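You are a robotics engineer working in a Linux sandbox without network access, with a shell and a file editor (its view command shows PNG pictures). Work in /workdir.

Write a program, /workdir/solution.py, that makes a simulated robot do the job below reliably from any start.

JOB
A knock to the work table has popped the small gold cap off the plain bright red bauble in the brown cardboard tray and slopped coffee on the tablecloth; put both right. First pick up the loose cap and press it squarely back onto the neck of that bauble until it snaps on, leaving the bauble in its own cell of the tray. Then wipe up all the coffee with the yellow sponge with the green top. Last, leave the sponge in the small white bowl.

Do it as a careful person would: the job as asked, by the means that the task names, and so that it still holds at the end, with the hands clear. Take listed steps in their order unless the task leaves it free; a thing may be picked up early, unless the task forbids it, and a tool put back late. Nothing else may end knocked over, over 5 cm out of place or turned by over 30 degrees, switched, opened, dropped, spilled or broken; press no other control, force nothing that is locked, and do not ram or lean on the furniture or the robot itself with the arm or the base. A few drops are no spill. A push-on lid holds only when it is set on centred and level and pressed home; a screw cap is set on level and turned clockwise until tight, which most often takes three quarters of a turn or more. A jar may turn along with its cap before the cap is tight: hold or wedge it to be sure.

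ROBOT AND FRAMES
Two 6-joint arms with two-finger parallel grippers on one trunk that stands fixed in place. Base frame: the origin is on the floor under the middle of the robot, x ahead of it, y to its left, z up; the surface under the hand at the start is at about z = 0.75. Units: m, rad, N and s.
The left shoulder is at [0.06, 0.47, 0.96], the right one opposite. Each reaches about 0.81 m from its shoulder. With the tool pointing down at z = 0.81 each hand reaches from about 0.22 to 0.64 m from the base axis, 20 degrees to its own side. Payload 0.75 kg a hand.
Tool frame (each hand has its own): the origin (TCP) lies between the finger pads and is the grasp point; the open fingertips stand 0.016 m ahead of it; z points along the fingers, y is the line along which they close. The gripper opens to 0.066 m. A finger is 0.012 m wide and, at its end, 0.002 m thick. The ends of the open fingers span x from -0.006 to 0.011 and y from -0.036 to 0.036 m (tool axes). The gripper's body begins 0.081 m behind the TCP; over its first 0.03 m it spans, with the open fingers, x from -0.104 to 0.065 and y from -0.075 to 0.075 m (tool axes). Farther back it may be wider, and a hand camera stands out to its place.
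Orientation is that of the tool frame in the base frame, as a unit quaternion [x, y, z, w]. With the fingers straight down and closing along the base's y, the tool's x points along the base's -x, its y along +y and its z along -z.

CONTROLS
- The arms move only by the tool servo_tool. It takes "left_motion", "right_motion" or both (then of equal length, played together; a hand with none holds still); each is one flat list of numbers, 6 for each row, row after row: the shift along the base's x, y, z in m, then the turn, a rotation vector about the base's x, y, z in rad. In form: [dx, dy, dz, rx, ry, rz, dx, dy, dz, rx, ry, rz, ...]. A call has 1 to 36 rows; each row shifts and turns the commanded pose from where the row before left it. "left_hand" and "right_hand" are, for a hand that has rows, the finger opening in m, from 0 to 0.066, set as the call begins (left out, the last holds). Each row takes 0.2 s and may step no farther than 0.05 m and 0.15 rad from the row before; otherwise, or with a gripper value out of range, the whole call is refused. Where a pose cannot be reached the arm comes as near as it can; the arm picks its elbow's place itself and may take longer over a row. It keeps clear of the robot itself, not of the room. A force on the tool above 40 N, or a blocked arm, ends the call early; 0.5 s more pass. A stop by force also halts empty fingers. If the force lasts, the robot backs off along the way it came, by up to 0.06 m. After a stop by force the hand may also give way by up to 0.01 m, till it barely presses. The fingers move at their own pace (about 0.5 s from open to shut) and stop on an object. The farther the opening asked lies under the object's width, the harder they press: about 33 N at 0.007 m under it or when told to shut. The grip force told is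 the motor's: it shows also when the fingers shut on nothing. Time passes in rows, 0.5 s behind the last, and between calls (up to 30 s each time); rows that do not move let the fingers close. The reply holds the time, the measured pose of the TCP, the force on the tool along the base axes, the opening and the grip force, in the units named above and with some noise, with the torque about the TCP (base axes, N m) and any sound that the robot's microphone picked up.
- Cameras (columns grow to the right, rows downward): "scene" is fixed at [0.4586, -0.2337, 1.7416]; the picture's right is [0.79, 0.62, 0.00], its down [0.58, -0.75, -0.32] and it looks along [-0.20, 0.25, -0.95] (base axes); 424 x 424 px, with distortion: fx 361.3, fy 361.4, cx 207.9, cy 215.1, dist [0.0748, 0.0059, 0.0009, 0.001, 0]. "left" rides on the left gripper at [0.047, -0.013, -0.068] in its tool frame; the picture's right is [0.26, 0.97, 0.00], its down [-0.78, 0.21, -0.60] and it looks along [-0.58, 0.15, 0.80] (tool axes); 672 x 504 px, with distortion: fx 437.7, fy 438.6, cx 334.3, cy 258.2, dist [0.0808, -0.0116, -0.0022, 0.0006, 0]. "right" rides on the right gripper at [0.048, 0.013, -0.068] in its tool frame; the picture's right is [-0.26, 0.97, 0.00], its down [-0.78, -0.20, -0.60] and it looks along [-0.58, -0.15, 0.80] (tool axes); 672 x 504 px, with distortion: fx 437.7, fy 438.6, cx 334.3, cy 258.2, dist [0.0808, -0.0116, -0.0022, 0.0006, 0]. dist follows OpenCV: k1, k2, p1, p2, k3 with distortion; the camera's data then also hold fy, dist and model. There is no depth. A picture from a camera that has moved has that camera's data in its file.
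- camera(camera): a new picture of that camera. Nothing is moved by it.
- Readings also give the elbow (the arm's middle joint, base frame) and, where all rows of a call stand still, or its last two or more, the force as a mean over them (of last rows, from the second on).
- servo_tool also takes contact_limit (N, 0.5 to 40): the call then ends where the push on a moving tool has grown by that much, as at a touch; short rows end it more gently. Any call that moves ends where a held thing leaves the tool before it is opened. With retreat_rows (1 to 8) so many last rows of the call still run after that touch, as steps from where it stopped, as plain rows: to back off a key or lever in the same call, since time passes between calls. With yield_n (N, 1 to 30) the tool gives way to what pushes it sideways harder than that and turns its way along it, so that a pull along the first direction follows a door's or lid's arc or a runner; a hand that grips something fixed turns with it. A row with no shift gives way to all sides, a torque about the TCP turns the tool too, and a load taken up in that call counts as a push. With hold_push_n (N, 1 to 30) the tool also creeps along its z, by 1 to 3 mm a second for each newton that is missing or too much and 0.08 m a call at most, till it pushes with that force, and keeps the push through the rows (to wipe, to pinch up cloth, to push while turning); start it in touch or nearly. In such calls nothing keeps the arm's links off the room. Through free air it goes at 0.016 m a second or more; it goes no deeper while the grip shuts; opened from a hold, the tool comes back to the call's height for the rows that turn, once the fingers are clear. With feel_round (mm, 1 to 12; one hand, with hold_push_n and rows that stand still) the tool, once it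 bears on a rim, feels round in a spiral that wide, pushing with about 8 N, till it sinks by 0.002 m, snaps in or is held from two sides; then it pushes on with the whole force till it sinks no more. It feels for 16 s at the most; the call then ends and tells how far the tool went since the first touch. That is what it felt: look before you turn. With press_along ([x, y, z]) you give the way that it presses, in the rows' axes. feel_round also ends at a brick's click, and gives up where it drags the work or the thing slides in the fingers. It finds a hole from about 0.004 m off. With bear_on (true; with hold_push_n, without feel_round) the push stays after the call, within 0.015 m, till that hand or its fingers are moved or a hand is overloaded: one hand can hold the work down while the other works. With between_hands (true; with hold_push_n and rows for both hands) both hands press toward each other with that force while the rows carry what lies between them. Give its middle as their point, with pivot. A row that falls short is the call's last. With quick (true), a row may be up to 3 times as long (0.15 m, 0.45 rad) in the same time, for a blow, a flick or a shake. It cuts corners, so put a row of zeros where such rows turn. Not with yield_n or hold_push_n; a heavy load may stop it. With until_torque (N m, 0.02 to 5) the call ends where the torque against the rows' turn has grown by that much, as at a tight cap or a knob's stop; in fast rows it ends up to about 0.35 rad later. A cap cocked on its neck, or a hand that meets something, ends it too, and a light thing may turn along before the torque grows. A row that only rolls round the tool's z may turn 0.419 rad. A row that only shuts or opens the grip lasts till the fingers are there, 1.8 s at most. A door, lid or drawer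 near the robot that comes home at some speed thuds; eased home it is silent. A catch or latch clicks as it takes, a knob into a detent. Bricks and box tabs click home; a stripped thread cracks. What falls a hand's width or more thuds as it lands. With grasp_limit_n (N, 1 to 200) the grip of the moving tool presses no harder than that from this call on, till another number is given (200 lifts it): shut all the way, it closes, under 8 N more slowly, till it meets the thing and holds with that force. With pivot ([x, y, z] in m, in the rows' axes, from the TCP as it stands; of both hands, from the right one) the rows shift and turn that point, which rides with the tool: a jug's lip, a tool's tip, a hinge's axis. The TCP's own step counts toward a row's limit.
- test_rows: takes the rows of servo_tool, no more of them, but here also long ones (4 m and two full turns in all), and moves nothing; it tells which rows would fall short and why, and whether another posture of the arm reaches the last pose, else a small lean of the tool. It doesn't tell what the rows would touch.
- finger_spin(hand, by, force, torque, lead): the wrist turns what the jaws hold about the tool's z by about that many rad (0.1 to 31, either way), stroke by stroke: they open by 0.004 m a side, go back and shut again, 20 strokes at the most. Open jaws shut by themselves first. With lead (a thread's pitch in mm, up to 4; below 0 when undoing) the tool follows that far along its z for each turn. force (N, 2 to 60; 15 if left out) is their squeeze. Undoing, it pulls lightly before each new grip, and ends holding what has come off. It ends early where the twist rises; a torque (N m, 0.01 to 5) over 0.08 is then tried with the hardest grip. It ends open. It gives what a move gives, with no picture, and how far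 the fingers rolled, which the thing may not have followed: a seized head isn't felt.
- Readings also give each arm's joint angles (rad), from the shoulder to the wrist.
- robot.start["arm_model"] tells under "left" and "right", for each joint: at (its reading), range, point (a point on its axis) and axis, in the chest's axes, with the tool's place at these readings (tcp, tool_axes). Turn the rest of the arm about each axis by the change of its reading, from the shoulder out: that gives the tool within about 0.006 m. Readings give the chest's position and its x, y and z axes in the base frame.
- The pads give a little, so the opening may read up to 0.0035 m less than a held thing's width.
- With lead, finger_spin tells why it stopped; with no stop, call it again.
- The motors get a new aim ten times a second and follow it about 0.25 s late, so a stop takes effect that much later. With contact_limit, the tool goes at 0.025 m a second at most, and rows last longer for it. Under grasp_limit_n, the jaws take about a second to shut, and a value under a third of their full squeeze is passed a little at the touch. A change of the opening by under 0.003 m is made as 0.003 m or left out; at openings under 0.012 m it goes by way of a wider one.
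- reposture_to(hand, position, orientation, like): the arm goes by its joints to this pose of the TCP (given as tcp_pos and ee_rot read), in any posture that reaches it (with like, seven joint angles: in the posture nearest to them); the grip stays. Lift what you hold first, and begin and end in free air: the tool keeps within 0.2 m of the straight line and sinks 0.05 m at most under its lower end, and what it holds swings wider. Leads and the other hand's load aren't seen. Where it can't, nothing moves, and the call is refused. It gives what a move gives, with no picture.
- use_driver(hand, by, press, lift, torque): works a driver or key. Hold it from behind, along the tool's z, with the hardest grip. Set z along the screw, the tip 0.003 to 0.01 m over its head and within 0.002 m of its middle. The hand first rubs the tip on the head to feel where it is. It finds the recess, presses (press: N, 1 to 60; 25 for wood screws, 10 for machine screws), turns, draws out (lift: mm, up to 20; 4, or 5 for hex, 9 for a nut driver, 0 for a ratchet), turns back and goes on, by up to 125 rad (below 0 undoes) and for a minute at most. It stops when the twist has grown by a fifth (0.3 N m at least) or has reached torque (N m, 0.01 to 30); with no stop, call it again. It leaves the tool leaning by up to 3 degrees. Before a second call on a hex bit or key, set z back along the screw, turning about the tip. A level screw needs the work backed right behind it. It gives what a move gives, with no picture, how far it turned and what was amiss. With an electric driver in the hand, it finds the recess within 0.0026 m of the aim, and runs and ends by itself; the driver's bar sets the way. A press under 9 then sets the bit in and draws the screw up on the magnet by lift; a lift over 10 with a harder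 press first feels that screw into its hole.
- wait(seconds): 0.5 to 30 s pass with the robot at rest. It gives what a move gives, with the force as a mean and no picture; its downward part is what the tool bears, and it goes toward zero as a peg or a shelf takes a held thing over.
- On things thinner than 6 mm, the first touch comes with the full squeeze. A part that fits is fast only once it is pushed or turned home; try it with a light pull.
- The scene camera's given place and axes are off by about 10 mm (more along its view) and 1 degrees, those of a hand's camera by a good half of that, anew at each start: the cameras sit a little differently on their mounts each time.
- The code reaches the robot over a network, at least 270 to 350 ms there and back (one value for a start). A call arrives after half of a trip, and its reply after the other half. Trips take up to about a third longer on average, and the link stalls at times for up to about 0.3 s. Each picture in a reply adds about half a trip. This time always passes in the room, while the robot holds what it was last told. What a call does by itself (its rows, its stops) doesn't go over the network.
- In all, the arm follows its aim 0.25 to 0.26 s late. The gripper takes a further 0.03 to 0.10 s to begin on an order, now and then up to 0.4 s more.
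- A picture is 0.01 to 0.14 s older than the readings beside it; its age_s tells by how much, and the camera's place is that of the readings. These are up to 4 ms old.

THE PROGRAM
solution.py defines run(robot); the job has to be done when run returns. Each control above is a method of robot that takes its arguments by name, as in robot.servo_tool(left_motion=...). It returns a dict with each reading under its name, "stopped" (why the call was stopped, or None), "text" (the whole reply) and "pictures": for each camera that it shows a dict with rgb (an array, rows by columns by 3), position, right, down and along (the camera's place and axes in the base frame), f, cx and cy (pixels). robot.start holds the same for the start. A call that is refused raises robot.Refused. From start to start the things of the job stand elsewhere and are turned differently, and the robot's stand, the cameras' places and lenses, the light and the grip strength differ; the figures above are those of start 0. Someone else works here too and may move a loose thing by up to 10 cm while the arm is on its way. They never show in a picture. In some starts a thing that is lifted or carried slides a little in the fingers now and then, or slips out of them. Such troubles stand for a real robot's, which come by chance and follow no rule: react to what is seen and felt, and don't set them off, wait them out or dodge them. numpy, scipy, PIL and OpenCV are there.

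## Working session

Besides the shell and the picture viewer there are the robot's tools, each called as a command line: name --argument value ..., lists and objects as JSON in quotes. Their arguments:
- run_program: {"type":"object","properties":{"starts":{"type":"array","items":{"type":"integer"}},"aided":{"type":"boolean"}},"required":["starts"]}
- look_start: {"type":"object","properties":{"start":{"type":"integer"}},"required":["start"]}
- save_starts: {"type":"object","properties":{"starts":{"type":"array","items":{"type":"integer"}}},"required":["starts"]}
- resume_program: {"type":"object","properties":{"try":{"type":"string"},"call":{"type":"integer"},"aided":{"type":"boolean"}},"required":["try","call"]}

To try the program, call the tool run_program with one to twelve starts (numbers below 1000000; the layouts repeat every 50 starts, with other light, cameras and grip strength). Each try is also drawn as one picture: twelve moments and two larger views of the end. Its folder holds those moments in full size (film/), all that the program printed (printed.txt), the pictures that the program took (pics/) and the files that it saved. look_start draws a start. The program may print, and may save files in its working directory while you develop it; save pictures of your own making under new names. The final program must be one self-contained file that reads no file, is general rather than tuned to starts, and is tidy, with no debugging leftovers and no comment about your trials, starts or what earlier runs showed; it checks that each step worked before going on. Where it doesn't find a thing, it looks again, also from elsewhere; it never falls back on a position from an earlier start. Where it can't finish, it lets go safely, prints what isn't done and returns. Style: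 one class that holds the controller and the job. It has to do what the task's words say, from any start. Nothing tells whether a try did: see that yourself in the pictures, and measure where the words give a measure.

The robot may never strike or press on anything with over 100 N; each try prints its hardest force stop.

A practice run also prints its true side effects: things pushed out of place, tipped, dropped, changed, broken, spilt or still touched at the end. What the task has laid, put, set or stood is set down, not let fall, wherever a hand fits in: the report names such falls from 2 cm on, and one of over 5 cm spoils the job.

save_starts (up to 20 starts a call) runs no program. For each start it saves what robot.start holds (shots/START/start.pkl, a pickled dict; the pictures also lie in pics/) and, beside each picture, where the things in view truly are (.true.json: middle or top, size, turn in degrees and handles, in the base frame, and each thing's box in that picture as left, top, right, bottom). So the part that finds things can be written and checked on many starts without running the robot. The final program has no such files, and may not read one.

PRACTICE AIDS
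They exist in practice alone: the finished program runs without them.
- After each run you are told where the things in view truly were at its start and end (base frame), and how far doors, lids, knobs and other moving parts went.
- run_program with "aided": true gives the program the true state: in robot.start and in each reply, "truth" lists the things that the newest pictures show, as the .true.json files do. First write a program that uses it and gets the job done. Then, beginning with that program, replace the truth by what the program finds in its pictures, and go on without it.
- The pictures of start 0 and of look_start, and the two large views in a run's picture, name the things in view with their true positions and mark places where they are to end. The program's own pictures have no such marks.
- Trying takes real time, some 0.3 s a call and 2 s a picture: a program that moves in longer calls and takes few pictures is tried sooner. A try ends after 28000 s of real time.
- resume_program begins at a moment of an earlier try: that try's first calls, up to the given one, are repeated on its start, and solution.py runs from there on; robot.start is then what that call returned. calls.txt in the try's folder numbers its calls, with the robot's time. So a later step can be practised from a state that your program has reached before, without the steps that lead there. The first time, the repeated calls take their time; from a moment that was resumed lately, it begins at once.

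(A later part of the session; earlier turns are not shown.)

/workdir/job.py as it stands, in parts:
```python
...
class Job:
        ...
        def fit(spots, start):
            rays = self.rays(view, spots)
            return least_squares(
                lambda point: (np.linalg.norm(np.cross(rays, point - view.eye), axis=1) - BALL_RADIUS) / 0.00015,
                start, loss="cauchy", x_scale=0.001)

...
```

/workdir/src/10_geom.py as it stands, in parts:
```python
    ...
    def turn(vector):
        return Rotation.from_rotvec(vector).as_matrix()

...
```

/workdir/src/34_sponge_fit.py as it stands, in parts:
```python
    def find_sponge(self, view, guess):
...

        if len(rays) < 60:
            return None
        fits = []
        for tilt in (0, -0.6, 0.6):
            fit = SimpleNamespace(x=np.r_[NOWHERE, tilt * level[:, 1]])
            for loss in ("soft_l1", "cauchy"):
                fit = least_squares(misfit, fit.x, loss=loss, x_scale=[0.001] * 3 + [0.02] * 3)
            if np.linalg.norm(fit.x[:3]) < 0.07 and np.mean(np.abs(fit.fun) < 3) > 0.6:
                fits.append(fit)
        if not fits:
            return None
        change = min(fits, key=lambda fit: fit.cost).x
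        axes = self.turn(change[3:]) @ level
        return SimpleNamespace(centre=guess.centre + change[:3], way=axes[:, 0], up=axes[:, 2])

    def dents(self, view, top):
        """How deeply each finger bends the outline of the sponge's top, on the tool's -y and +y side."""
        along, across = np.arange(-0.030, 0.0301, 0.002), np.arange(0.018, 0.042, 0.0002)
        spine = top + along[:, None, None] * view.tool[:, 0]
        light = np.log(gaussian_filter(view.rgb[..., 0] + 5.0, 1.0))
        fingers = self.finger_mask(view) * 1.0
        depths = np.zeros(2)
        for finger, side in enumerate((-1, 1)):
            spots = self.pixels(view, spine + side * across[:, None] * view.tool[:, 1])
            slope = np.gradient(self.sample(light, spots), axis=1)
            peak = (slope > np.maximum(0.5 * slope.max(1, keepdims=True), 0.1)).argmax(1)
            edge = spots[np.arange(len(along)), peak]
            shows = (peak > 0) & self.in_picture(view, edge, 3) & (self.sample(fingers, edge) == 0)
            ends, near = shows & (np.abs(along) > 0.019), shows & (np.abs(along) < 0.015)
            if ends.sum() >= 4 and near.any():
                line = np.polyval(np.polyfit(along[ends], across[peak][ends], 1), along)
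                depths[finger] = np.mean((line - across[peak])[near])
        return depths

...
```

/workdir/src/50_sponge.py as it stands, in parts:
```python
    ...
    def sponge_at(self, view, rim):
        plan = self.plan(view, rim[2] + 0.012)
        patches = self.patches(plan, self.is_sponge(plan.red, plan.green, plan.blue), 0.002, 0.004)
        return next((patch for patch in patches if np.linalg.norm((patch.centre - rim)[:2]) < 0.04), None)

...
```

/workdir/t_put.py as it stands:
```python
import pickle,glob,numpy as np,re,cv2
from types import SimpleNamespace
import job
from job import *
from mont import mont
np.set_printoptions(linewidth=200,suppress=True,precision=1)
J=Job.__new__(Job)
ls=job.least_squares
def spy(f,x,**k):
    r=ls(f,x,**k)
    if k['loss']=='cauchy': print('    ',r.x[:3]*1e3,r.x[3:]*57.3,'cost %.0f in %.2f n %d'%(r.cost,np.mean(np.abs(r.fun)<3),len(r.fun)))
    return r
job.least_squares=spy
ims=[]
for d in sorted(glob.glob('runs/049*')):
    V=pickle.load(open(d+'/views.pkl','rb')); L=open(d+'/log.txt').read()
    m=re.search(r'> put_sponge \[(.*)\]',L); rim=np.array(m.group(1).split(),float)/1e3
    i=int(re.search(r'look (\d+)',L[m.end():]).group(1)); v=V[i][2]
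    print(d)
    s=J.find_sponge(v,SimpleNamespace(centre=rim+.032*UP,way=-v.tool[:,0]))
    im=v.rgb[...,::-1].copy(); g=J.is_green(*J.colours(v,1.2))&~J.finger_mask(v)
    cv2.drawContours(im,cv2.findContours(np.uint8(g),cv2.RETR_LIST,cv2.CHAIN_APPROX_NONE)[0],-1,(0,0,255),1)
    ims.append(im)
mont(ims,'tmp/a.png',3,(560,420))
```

View /workdir/tmp/a.png

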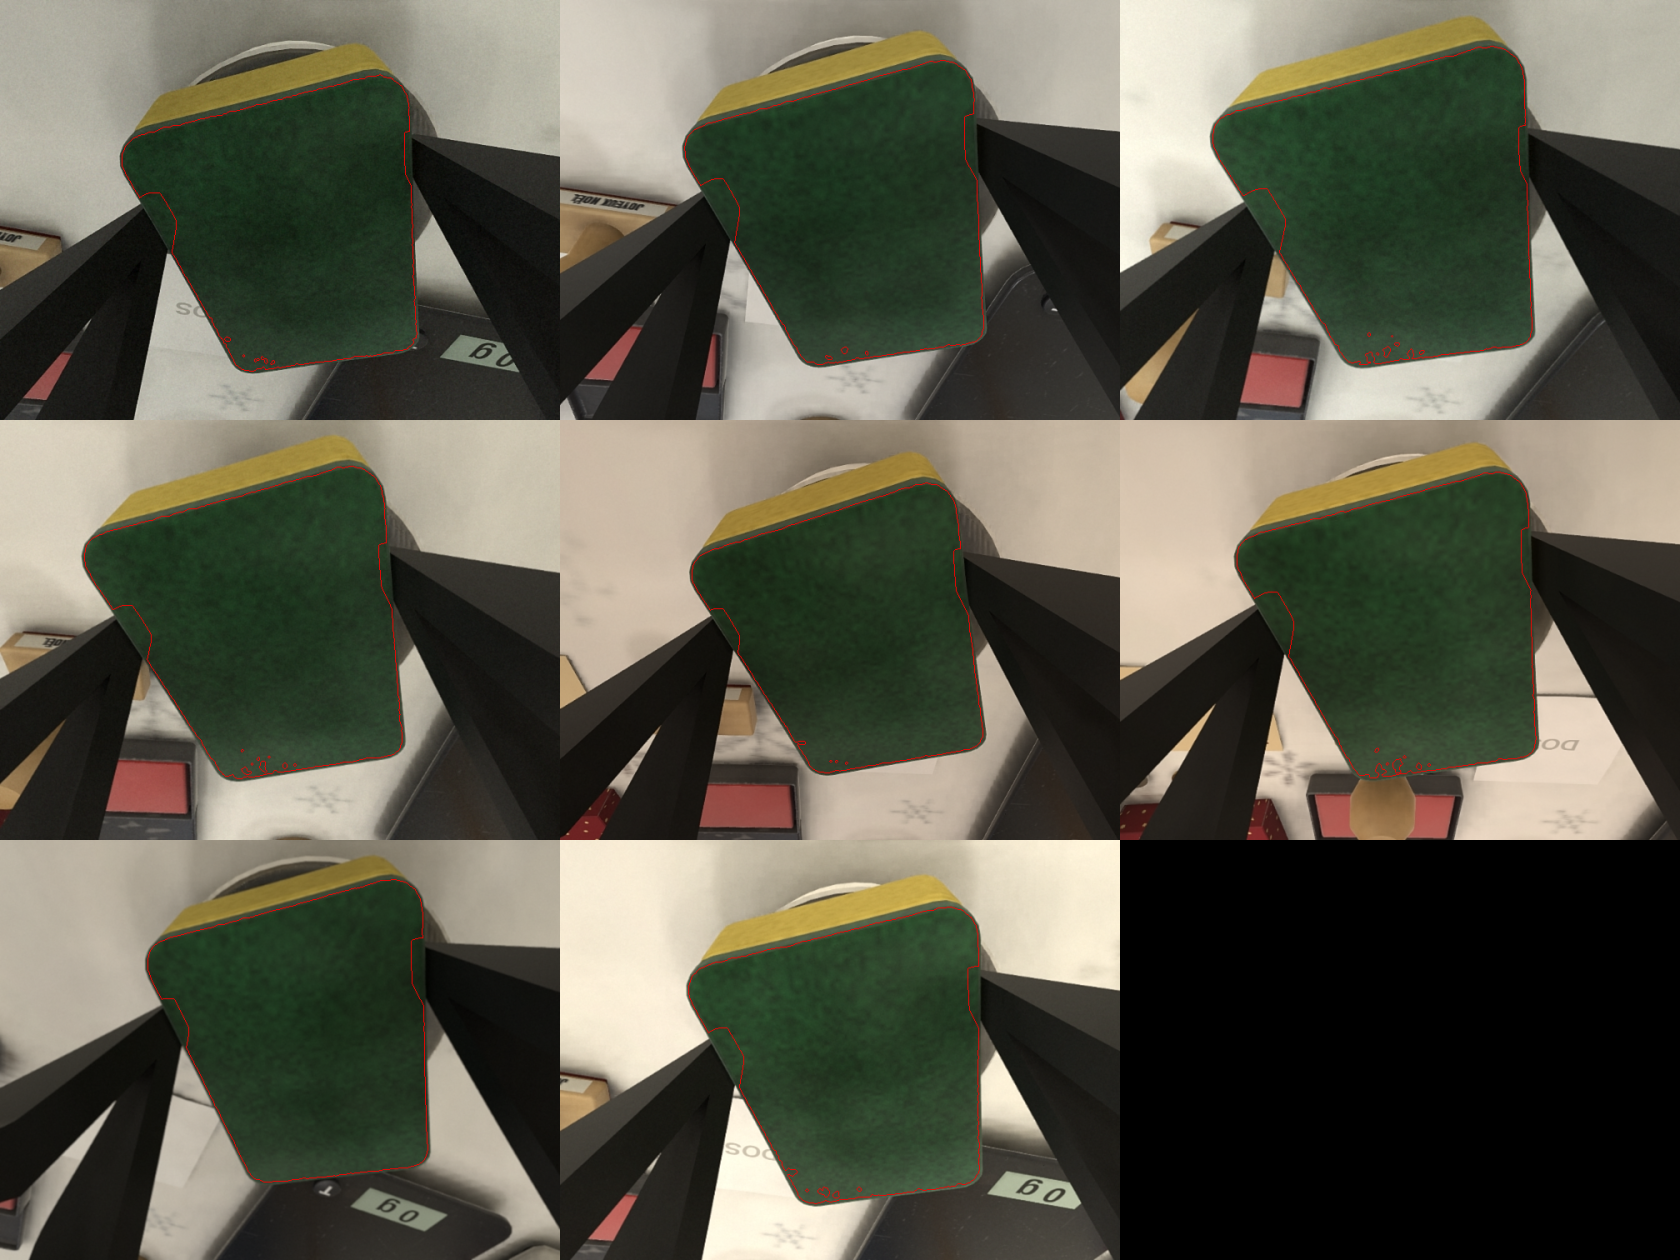

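```bash
cd /workdir; python - <<'E'
import re
p='src/34_sponge_fit.py'; s=open(p).read()
old=s[s.index("            if np.linalg.norm(fit.x[:3]) < 0.07"):s.index("    def dents")]
new='''            centre, axes = guess.centre + fit.x[:3], self.turn(fit.x[3:]) @ level
            faces_camera = (view.eye - centre) @ axes[:, 2] > 0.02
            if faces_camera and np.linalg.norm(fit.x[:3]) < 0.07 and np.mean(np.abs(fit.fun) < 3) > 0.6:
                fits.append(SimpleNamespace(centre=centre, way=axes[:, 0], up=axes[:, 2], cost=fit.cost))
        return min(fits, key=lambda fit: fit.cost, default=None)

'''
s=s.replace(old,new); open(p,'w').write(s)
p='src/50_sponge.py'; s=open(p).read()
s=s.replace("plan.blue), 0.002, 0.004)\n        return next(","plan.blue), 0.0005, 0.004)\n        return next(")
open(p,'w').write(s)
E
./build.sh dev.py; sed -i 's/^    im=v.rgb.*$/    print(s.centre*1e3-rim*1e3, s.up); im=v.rgb[...,::-1].copy(); g=J.is_green(*J.colours(v,1.2))/' t_put.py; python t_put.py | grep -v cost; cat src/10_geom.py src/15_arm.py
```

```text
runs/049_start232
[-0.3 -0.9 29.7] [-0. -0.  1.]
runs/049_start233
[-1.4 -0.1 29.7] [ 0. -0.  1.]
runs/049_start234
[-4.8 -3.  29.1] [ 0. -0.  1.]
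runs/049_start235
[-4.6 -1.6 29.7] [ 0. -0.  1.]
runs/049_start238
[-2.8  0.3 28.3] [ 0. -0.  1.]
runs/049_start239
[-0.5 -1.2 30.1] [-0. -0.  1.]
runs/049_start240
[ 0.3  1.1 29.5] [ 0. -0.  1.]
runs/049_start241
[-1.4 -1.  28.7] [-0. -0.  1.]
    # ------------------------------------------------------------ geometry

    @staticmethod
    def turn(vector):
        return Rotation.from_rotvec(vector).as_matrix()

    @staticmethod
    def turn_of(matrix):
        return Rotation.from_matrix(matrix).as_rotvec()

    @staticmethod
    def unit(vector):
        vector = np.asarray(vector, float)
        return vector / np.maximum(np.linalg.norm(vector, axis=-1, keepdims=True), 1e-12)

    def swing(self, source, goal):
        """The shortest turn that takes one direction to another."""
        source, goal = self.unit(source), self.unit(goal)
        axis = np.cross(source, goal)
        return self.turn(self.unit(axis) * np.arctan2(np.linalg.norm(axis), source @ goal))

    def ring(self, centre, axis, radius, count=48):
        angle = np.linspace(0, 2 * np.pi, count, endpoint=False)
        flat = np.c_[np.cos(angle), np.sin(angle), np.zeros(count)]
        return centre + radius * flat @ self.swing(UP, axis).T

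    @staticmethod
    def as_view(picture):
        lens = np.array([[picture["f"], 0, picture["cx"]],
                         [0, picture.get("fy", picture["f"]), picture["cy"]], [0, 0, 1.0]])
        axes = np.array([picture["right"], picture["down"], picture["along"]], float).T
        return SimpleNamespace(rgb=np.asarray(picture["rgb"]), lens=lens,
                               dist=np.array(picture.get("dist", np.zeros(5)), float),
                               axes=Rotation.from_matrix(axes).as_matrix(),
                               eye=np.array(picture["position"], float))

    @staticmethod
    def pixels(view, points):
        local = (np.asarray(points, float) - view.eye) @ view.axes
        depth = np.maximum(local[..., 2], 1e-3)
        x, y = np.clip(local[..., 0] / depth, -2, 2), np.clip(local[..., 1] / depth, -2, 2)
        k1, k2, p1, p2, k3 = view.dist
        r2 = x * x + y * y
        bounded = np.minimum(r2, 2.0)
        gain = 1 + bounded * (k1 + bounded * (k2 + bounded * k3))
        bent = np.stack([x * gain + 2 * p1 * x * y + p2 * (r2 + 2 * x * x),
                         y * gain + 2 * p2 * x * y + p1 * (r2 + 2 * y * y)], -1)
        return bent * np.diag(view.lens)[:2] + view.lens[:2, 2]

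    def rays(self, view, pixels):
        flat = cv2.undistortPoints(np.array(pixels, float).reshape(-1, 1, 2), view.lens, view.dist)[:, 0]
        return self.unit(np.c_[flat, np.ones(len(flat))]) @ view.axes.T

    def on_plane(self, view, pixels, height):
        rays = self.rays(view, pixels)
        return view.eye + rays * (height - view.eye[2]) / np.minimum(rays[:, 2:], -1e-3)

    @staticmethod
    def sample(image, pixels):
        return map_coordinates(image, [pixels[..., 1], pixels[..., 0]], order=1, mode="nearest")

    @staticmethod
    def in_picture(view, pixels, margin=0):
        rows, columns = view.rgb.shape[:2]
        return np.all((pixels >= margin) & (pixels <= [columns - 1 - margin, rows - 1 - margin]), axis=-1)

    def seek_edges(self, image, pixels, normals, reach):
        """Where the image rises most steeply along each normal, and how steeply."""
        steps = np.arange(-reach - 1.5, reach + 1.51, 0.25)
        profile = self.sample(image, pixels[:, None] + steps[None, :, None] * normals[:, None])
        slope = np.gradient(profile, 0.25, axis=1)
        peak = np.where(np.abs(steps) <= reach, slope, -np.inf).argmax(1)
        steepest = slope[np.arange(len(peak)), peak]
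        weight = np.maximum(slope - 0.5 * steepest[:, None], 0) * (np.abs(steps - steps[peak, None]) <= 1.5)
        offset = (weight * steps).sum(1) / np.maximum(weight.sum(1), 1e-9)
        return pixels + offset[:, None] * normals, steepest

    def outward(self, outline):
        """The outward normals of a closed, convex outline."""
        along = np.roll(outline, -1, 0) - np.roll(outline, 1, 0)
        normals = self.unit(along[:, ::-1] * [1, -1])
        return normals * np.sign(np.sum(normals * (outline - outline.mean(0))))

    @staticmethod
    def blobs(mask, least, gap=3):
        """The connected parts of a mask as lists of pixels, the largest first."""
        kernel = cv2.getStructuringElement(cv2.MORPH_ELLIPSE, (gap, gap))
        joined = cv2.morphologyEx(mask.astype(np.uint8), cv2.MORPH_CLOSE, kernel)
        count, labels, stats, _ = cv2.connectedComponentsWithStats(joined)
        order = sorted(range(1, count), key=lambda i: -stats[i, 4])
        return [np.argwhere(labels == i)[:, ::-1].astype(float) for i in order if stats[i, 4] >= least]

    # ------------------------------------------------------------- the arms

    def reading(self, hand):
        return (np.array(self.now[hand + "_tcp_pos"], float),
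                Rotation.from_quat(self.now[hand + "_ee_rot"]).as_matrix())

    def pose(self, hand):
        """The fingertips' middle and the tool's axes, with the lean that the camera has shown."""
        position, axes = self.reading(hand)
        axes = self.arms[hand].fix @ axes
        return position + axes @ TIP, axes

    def opening(self, hand):
        return self.now[hand + "_grip_width"]

    def forward(self, arm, angles):
        rotation, shift, hinges, points = np.eye(3), np.zeros(3), [], []
        for hinge, point, angle in zip(arm.hinges, arm.points, angles - arm.zero):
            hinge, point = rotation @ hinge, rotation @ point + shift
            step = self.turn(hinge * angle)
            rotation, shift = step @ rotation, step @ (shift - point) + point
            hinges.append(hinge)
            points.append(point)
        position = rotation @ arm.tcp + shift
        jacobian = np.vstack([np.cross(hinges, position - np.array(points)).T, np.array(hinges).T])
        return position, rotation @ arm.tool, jacobian

    def inverse(self, arm, position, axes, angles):
        for _ in range(12):
            here, facing, jacobian = self.forward(arm, angles)
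            error = np.r_[position - here, self.turn_of(axes @ facing.T)]
            if np.abs(error).max() < 1e-6:
                break
            step = np.linalg.solve(jacobian.T @ jacobian + 1e-6 * np.eye(6), jacobian.T @ error)
            angles = angles + np.clip(step, -0.3, 0.3)
        return angles

    def joints(self, hand):
        coarse = np.array(self.now[hand + "_joint angles"], float)[JOINTS]
        return self.inverse(self.arms[hand], *self.reading(hand), coarse)

    def send(self, hand, aims, **options):
        """Play a list of commanded poses; False if the robot ended the call early."""
        arm = self.arms[hand]
        rows = []
        for position, axes in aims:
            step = np.r_[position - arm.aim[0], self.turn_of(axes @ arm.aim[1].T)]
            parts = 1 + int(max(np.linalg.norm(step[:3]) / 0.049, np.linalg.norm(step[3:]) / 0.148))
            rows += [step / parts] * parts
            arm.aim = (position, axes)
        for first in range(0, len(rows), 36):
            motion = [float(value) for value in np.ravel(rows[first:first + 36])]
            self.now.update(self.robot.servo_tool(**{hand + "_motion": motion}, **options))
            self.snapped |= "snap" in self.now["text"].partition("heard:")[2]
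            if self.now["stopped"]:
                self.lose_aim(hand)
                return False
        return True

    def lose_aim(self, hand):
        """After a stop the commanded pose is known only to lie near the tool."""
        arm = self.arms[hand]
        arm.aim = self.forward(arm, self.joints(hand) + arm.lag[:, 0])[:2]
        arm.doubt[:, 0, 0] += 0.012 ** 2

    def steer(self, hand, path, learn=True, rest=True, **options):
        """Lead the joints along a path, each command ahead of its joint by that joint's friction."""
        arm = self.arms[hand]
        first = before = self.joints(hand)
        lead, aims = np.zeros(6), []
        for angles in path:
            lead, before = np.clip(lead + (angles - before) / 0.0007, -1, 1), angles
            aims.append(self.forward(arm, angles + arm.lag[:, 0] + lead * arm.lag[:, 1])[:2])
        if rest:
            aims += [aims[-1]] * 3 + [self.forward(arm, path[-1] + arm.lag[:, 0])[:2]]
        if not self.send(hand, aims, **options):
            return False
        travel = np.abs(path[-1] - first).max()
        arm.doubt += np.diag([0.0002 + 0.03 * travel, 0.0001 + 0.002 * travel]) ** 2
        for joint, miss in enumerate(path[-1] - self.joints(hand)):
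            if learn and rest and abs(lead[joint]) > 0.9 and abs(miss) < 0.1:
                sense, doubt = np.array([1.0, lead[joint]]), arm.doubt[joint]
                gain = doubt @ sense / (sense @ doubt @ sense + (0.0018 + 0.01 * travel) ** 2)
                arm.lag[joint] += gain * miss
                doubt -= np.outer(gain, sense @ doubt)
        arm.lag = np.c_[np.clip(arm.lag[:, 0], -0.08, 0.08), np.clip(arm.lag[:, 1], 0.3 * PLAY, 1.8 * PLAY)]
        return True

    def follow(self, hand, poses, **options):
        arm, path = self.arms[hand], [self.joints(hand)]
        for tip, axes in poses:
            path.append(self.inverse(arm, tip - axes @ TIP, arm.fix.T @ axes, path[-1]))
        return self.steer(hand, path[1:], **options)

    def line(self, start, goal, step):
        """Poses along a straight way that begins and ends gently."""
        shift, turn = goal[0] - start[0], self.turn_of(goal[1] @ start[1].T)
        count = 2 + int(max(np.linalg.norm(shift) / step, np.linalg.norm(turn) / 0.09))
        shares = (1 - np.cos(np.pi * np.arange(1, count + 1) / count)) / 2
        return [(start[0] + share * shift, self.turn(share * turn) @ start[1]) for share in shares]

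    def move(self, hand, tip, axes=None, step=0.025, **options):
        start = self.pose(hand)
        goal = (np.array(tip, float), start[1] if axes is None else axes)
        return self.follow(hand, self.line(start, goal, step), **options)

    def settle(self, hand, tip, axes, tolerance, tries=5, **options):
        """Move again and again till the fingertips rest near enough to a place."""
        for _ in range(tries):
            if not self.move(hand, tip, axes, **options):
                return False
            if np.linalg.norm(self.pose(hand)[0] - tip) < tolerance:
                break
        return True

    def travel(self, hand, tip, axes=DOWNWARD, **options):
        """Go up, across above everything on the table, and down."""
        start, goal = self.pose(hand), (np.array(tip, float), axes)
        if np.linalg.norm((goal[0] - start[0])[:2]) < 0.02:
            return self.move(hand, *goal, **options)
        corners = [(np.r_[place[:2], max(place[2], TRAVEL_Z)], facing) for place, facing in (start, goal)]
        stops = [start] + corners + [goal]
        legs = [leg for leg in zip(stops, stops[1:]) if np.linalg.norm(leg[0][0] - leg[1][0]) > 0]
        return self.follow(hand, [pose for leg in legs for pose in self.line(*leg, 0.025)], **options)

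    def point(self, hand, offset):
        """The place of a point that rides with the fingertips, and how each joint moves it."""
        arm = self.arms[hand]
        position, axes, jacobian = self.forward(arm, self.joints(hand))
        lever = arm.fix @ axes @ (TIP + offset)
        return position + lever, jacobian[:3] + np.cross(jacobian[3:].T, lever).T

    def dip(self, hand, offset, height, learn=False, **options):
        """Raise or lower a point by the shoulder alone, so that friction holds the other joints still."""
        angles = self.joints(hand)
        place, jacobian = self.point(hand, offset)
        change = np.eye(6)[1] * (height - place[2]) / jacobian[2, 1]
        return self.steer(hand, [angles + share * change for share in (0.25, 0.5, 0.75, 1)], learn=learn, **options)

    def press(self, hand, force):
        """Push against a force: each joint is asked for as much more as its share of that force bends it."""
        arm = self.arms[hand]
        bend = -force @ self.point(hand, NOWHERE)[1] / STIFFNESS
        bend[1] += arm.lag[1, 1] if force.any() else 0
        goal = self.forward(arm, self.joints(hand) + arm.lag[:, 0] + bend)[:2]
        return self.send(hand, self.line(arm.aim, goal, 1.0))

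    def outreach(self, hand, place):
        """The level way from the shoulder to a place."""
        return (place - self.arms[hand].points[1]) * [1, 1, 0]

    def within(self, hand, place, reach):
        way = self.outreach(hand, place)
        return place - self.unit(way) * max(np.linalg.norm(way) - reach, 0)

    def beyond(self, hand, place, reach):
        way = self.outreach(hand, place)
        return place + self.unit(way) * max(reach - np.linalg.norm(way), 0)

    def grip(self, hand, opening, force=None):
        options = {hand + "_hand": float(opening)}
        if force:
            options["grasp_limit_n"] = force
        self.send(hand, [self.arms[hand].aim] * (7 if force else 3), **options)
        return self.opening(hand)

    def let_go(self, hand, opening=OPEN):
        self.grip(hand, opening)
        self.arms[hand].laden = False

    def look(self, camera):
        return self.placed(self.robot.camera(camera=camera)["pictures"][camera], camera)

    def placed(self, picture, camera):
        """A picture with the best known place of its camera."""
        view = self.as_view(picture)
        if camera in self.arms:
            axes, eye = self.arms[camera].given_mount
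            view.read_tool = view.axes @ axes.T
            view.tcp = view.eye - view.read_tool @ eye
            view.opening = self.opening(camera)
            self.relocate(view, camera)
        return view

    def relocate(self, view, hand):
        arm = self.arms[hand]
        view.tool = arm.fix @ view.read_tool
        view.axes = view.tool @ arm.mount[0]
        view.eye = view.tcp + view.tool @ arm.mount[1]
```

```bash
cd /workdir; grep -h '!!' runs/0[2-4]*/log.txt | sed 's/^t[0-9]* //; s/row [0-9]*/row N/; s/[0-9.]\+/#/g' | cut -c1-130 | sort | uniq -c | sort -rn | head -20
```

```text
    141 !! stops so far: #, the hardest at # N
     33 !! stopped in row N (right hand): the held thing left the tool; the commanded pose is now the measured one
     30 !! heard: snap
      7 !! right joints allow a turn about the tool's z of: [#, -#]
      3 !! right hand out of reach, approached as far as the arm can: row N (row #: the arm can't take that pose from this posture; short 
      2 !! heard: thud
      1 !! stops so far: #, the hardest at # N stopped in row N (left hand): the force on the tool passed its limit at # N (the readings a
      1 !! stopped in row N (right hand): the force on the tool passed its limit at # N (the readings are from after the stop); the comman
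      1 !! stopped in row N (left hand): the force on the tool passed its limit at # N (the readings are from after the stop); the command
      1 !! right hand out of reach, approached as far as the arm can: row N (row #: the arm is stretched; short by # m and # rad)
      1 !! heard: snap stops so far: #, the hardest at # N
```

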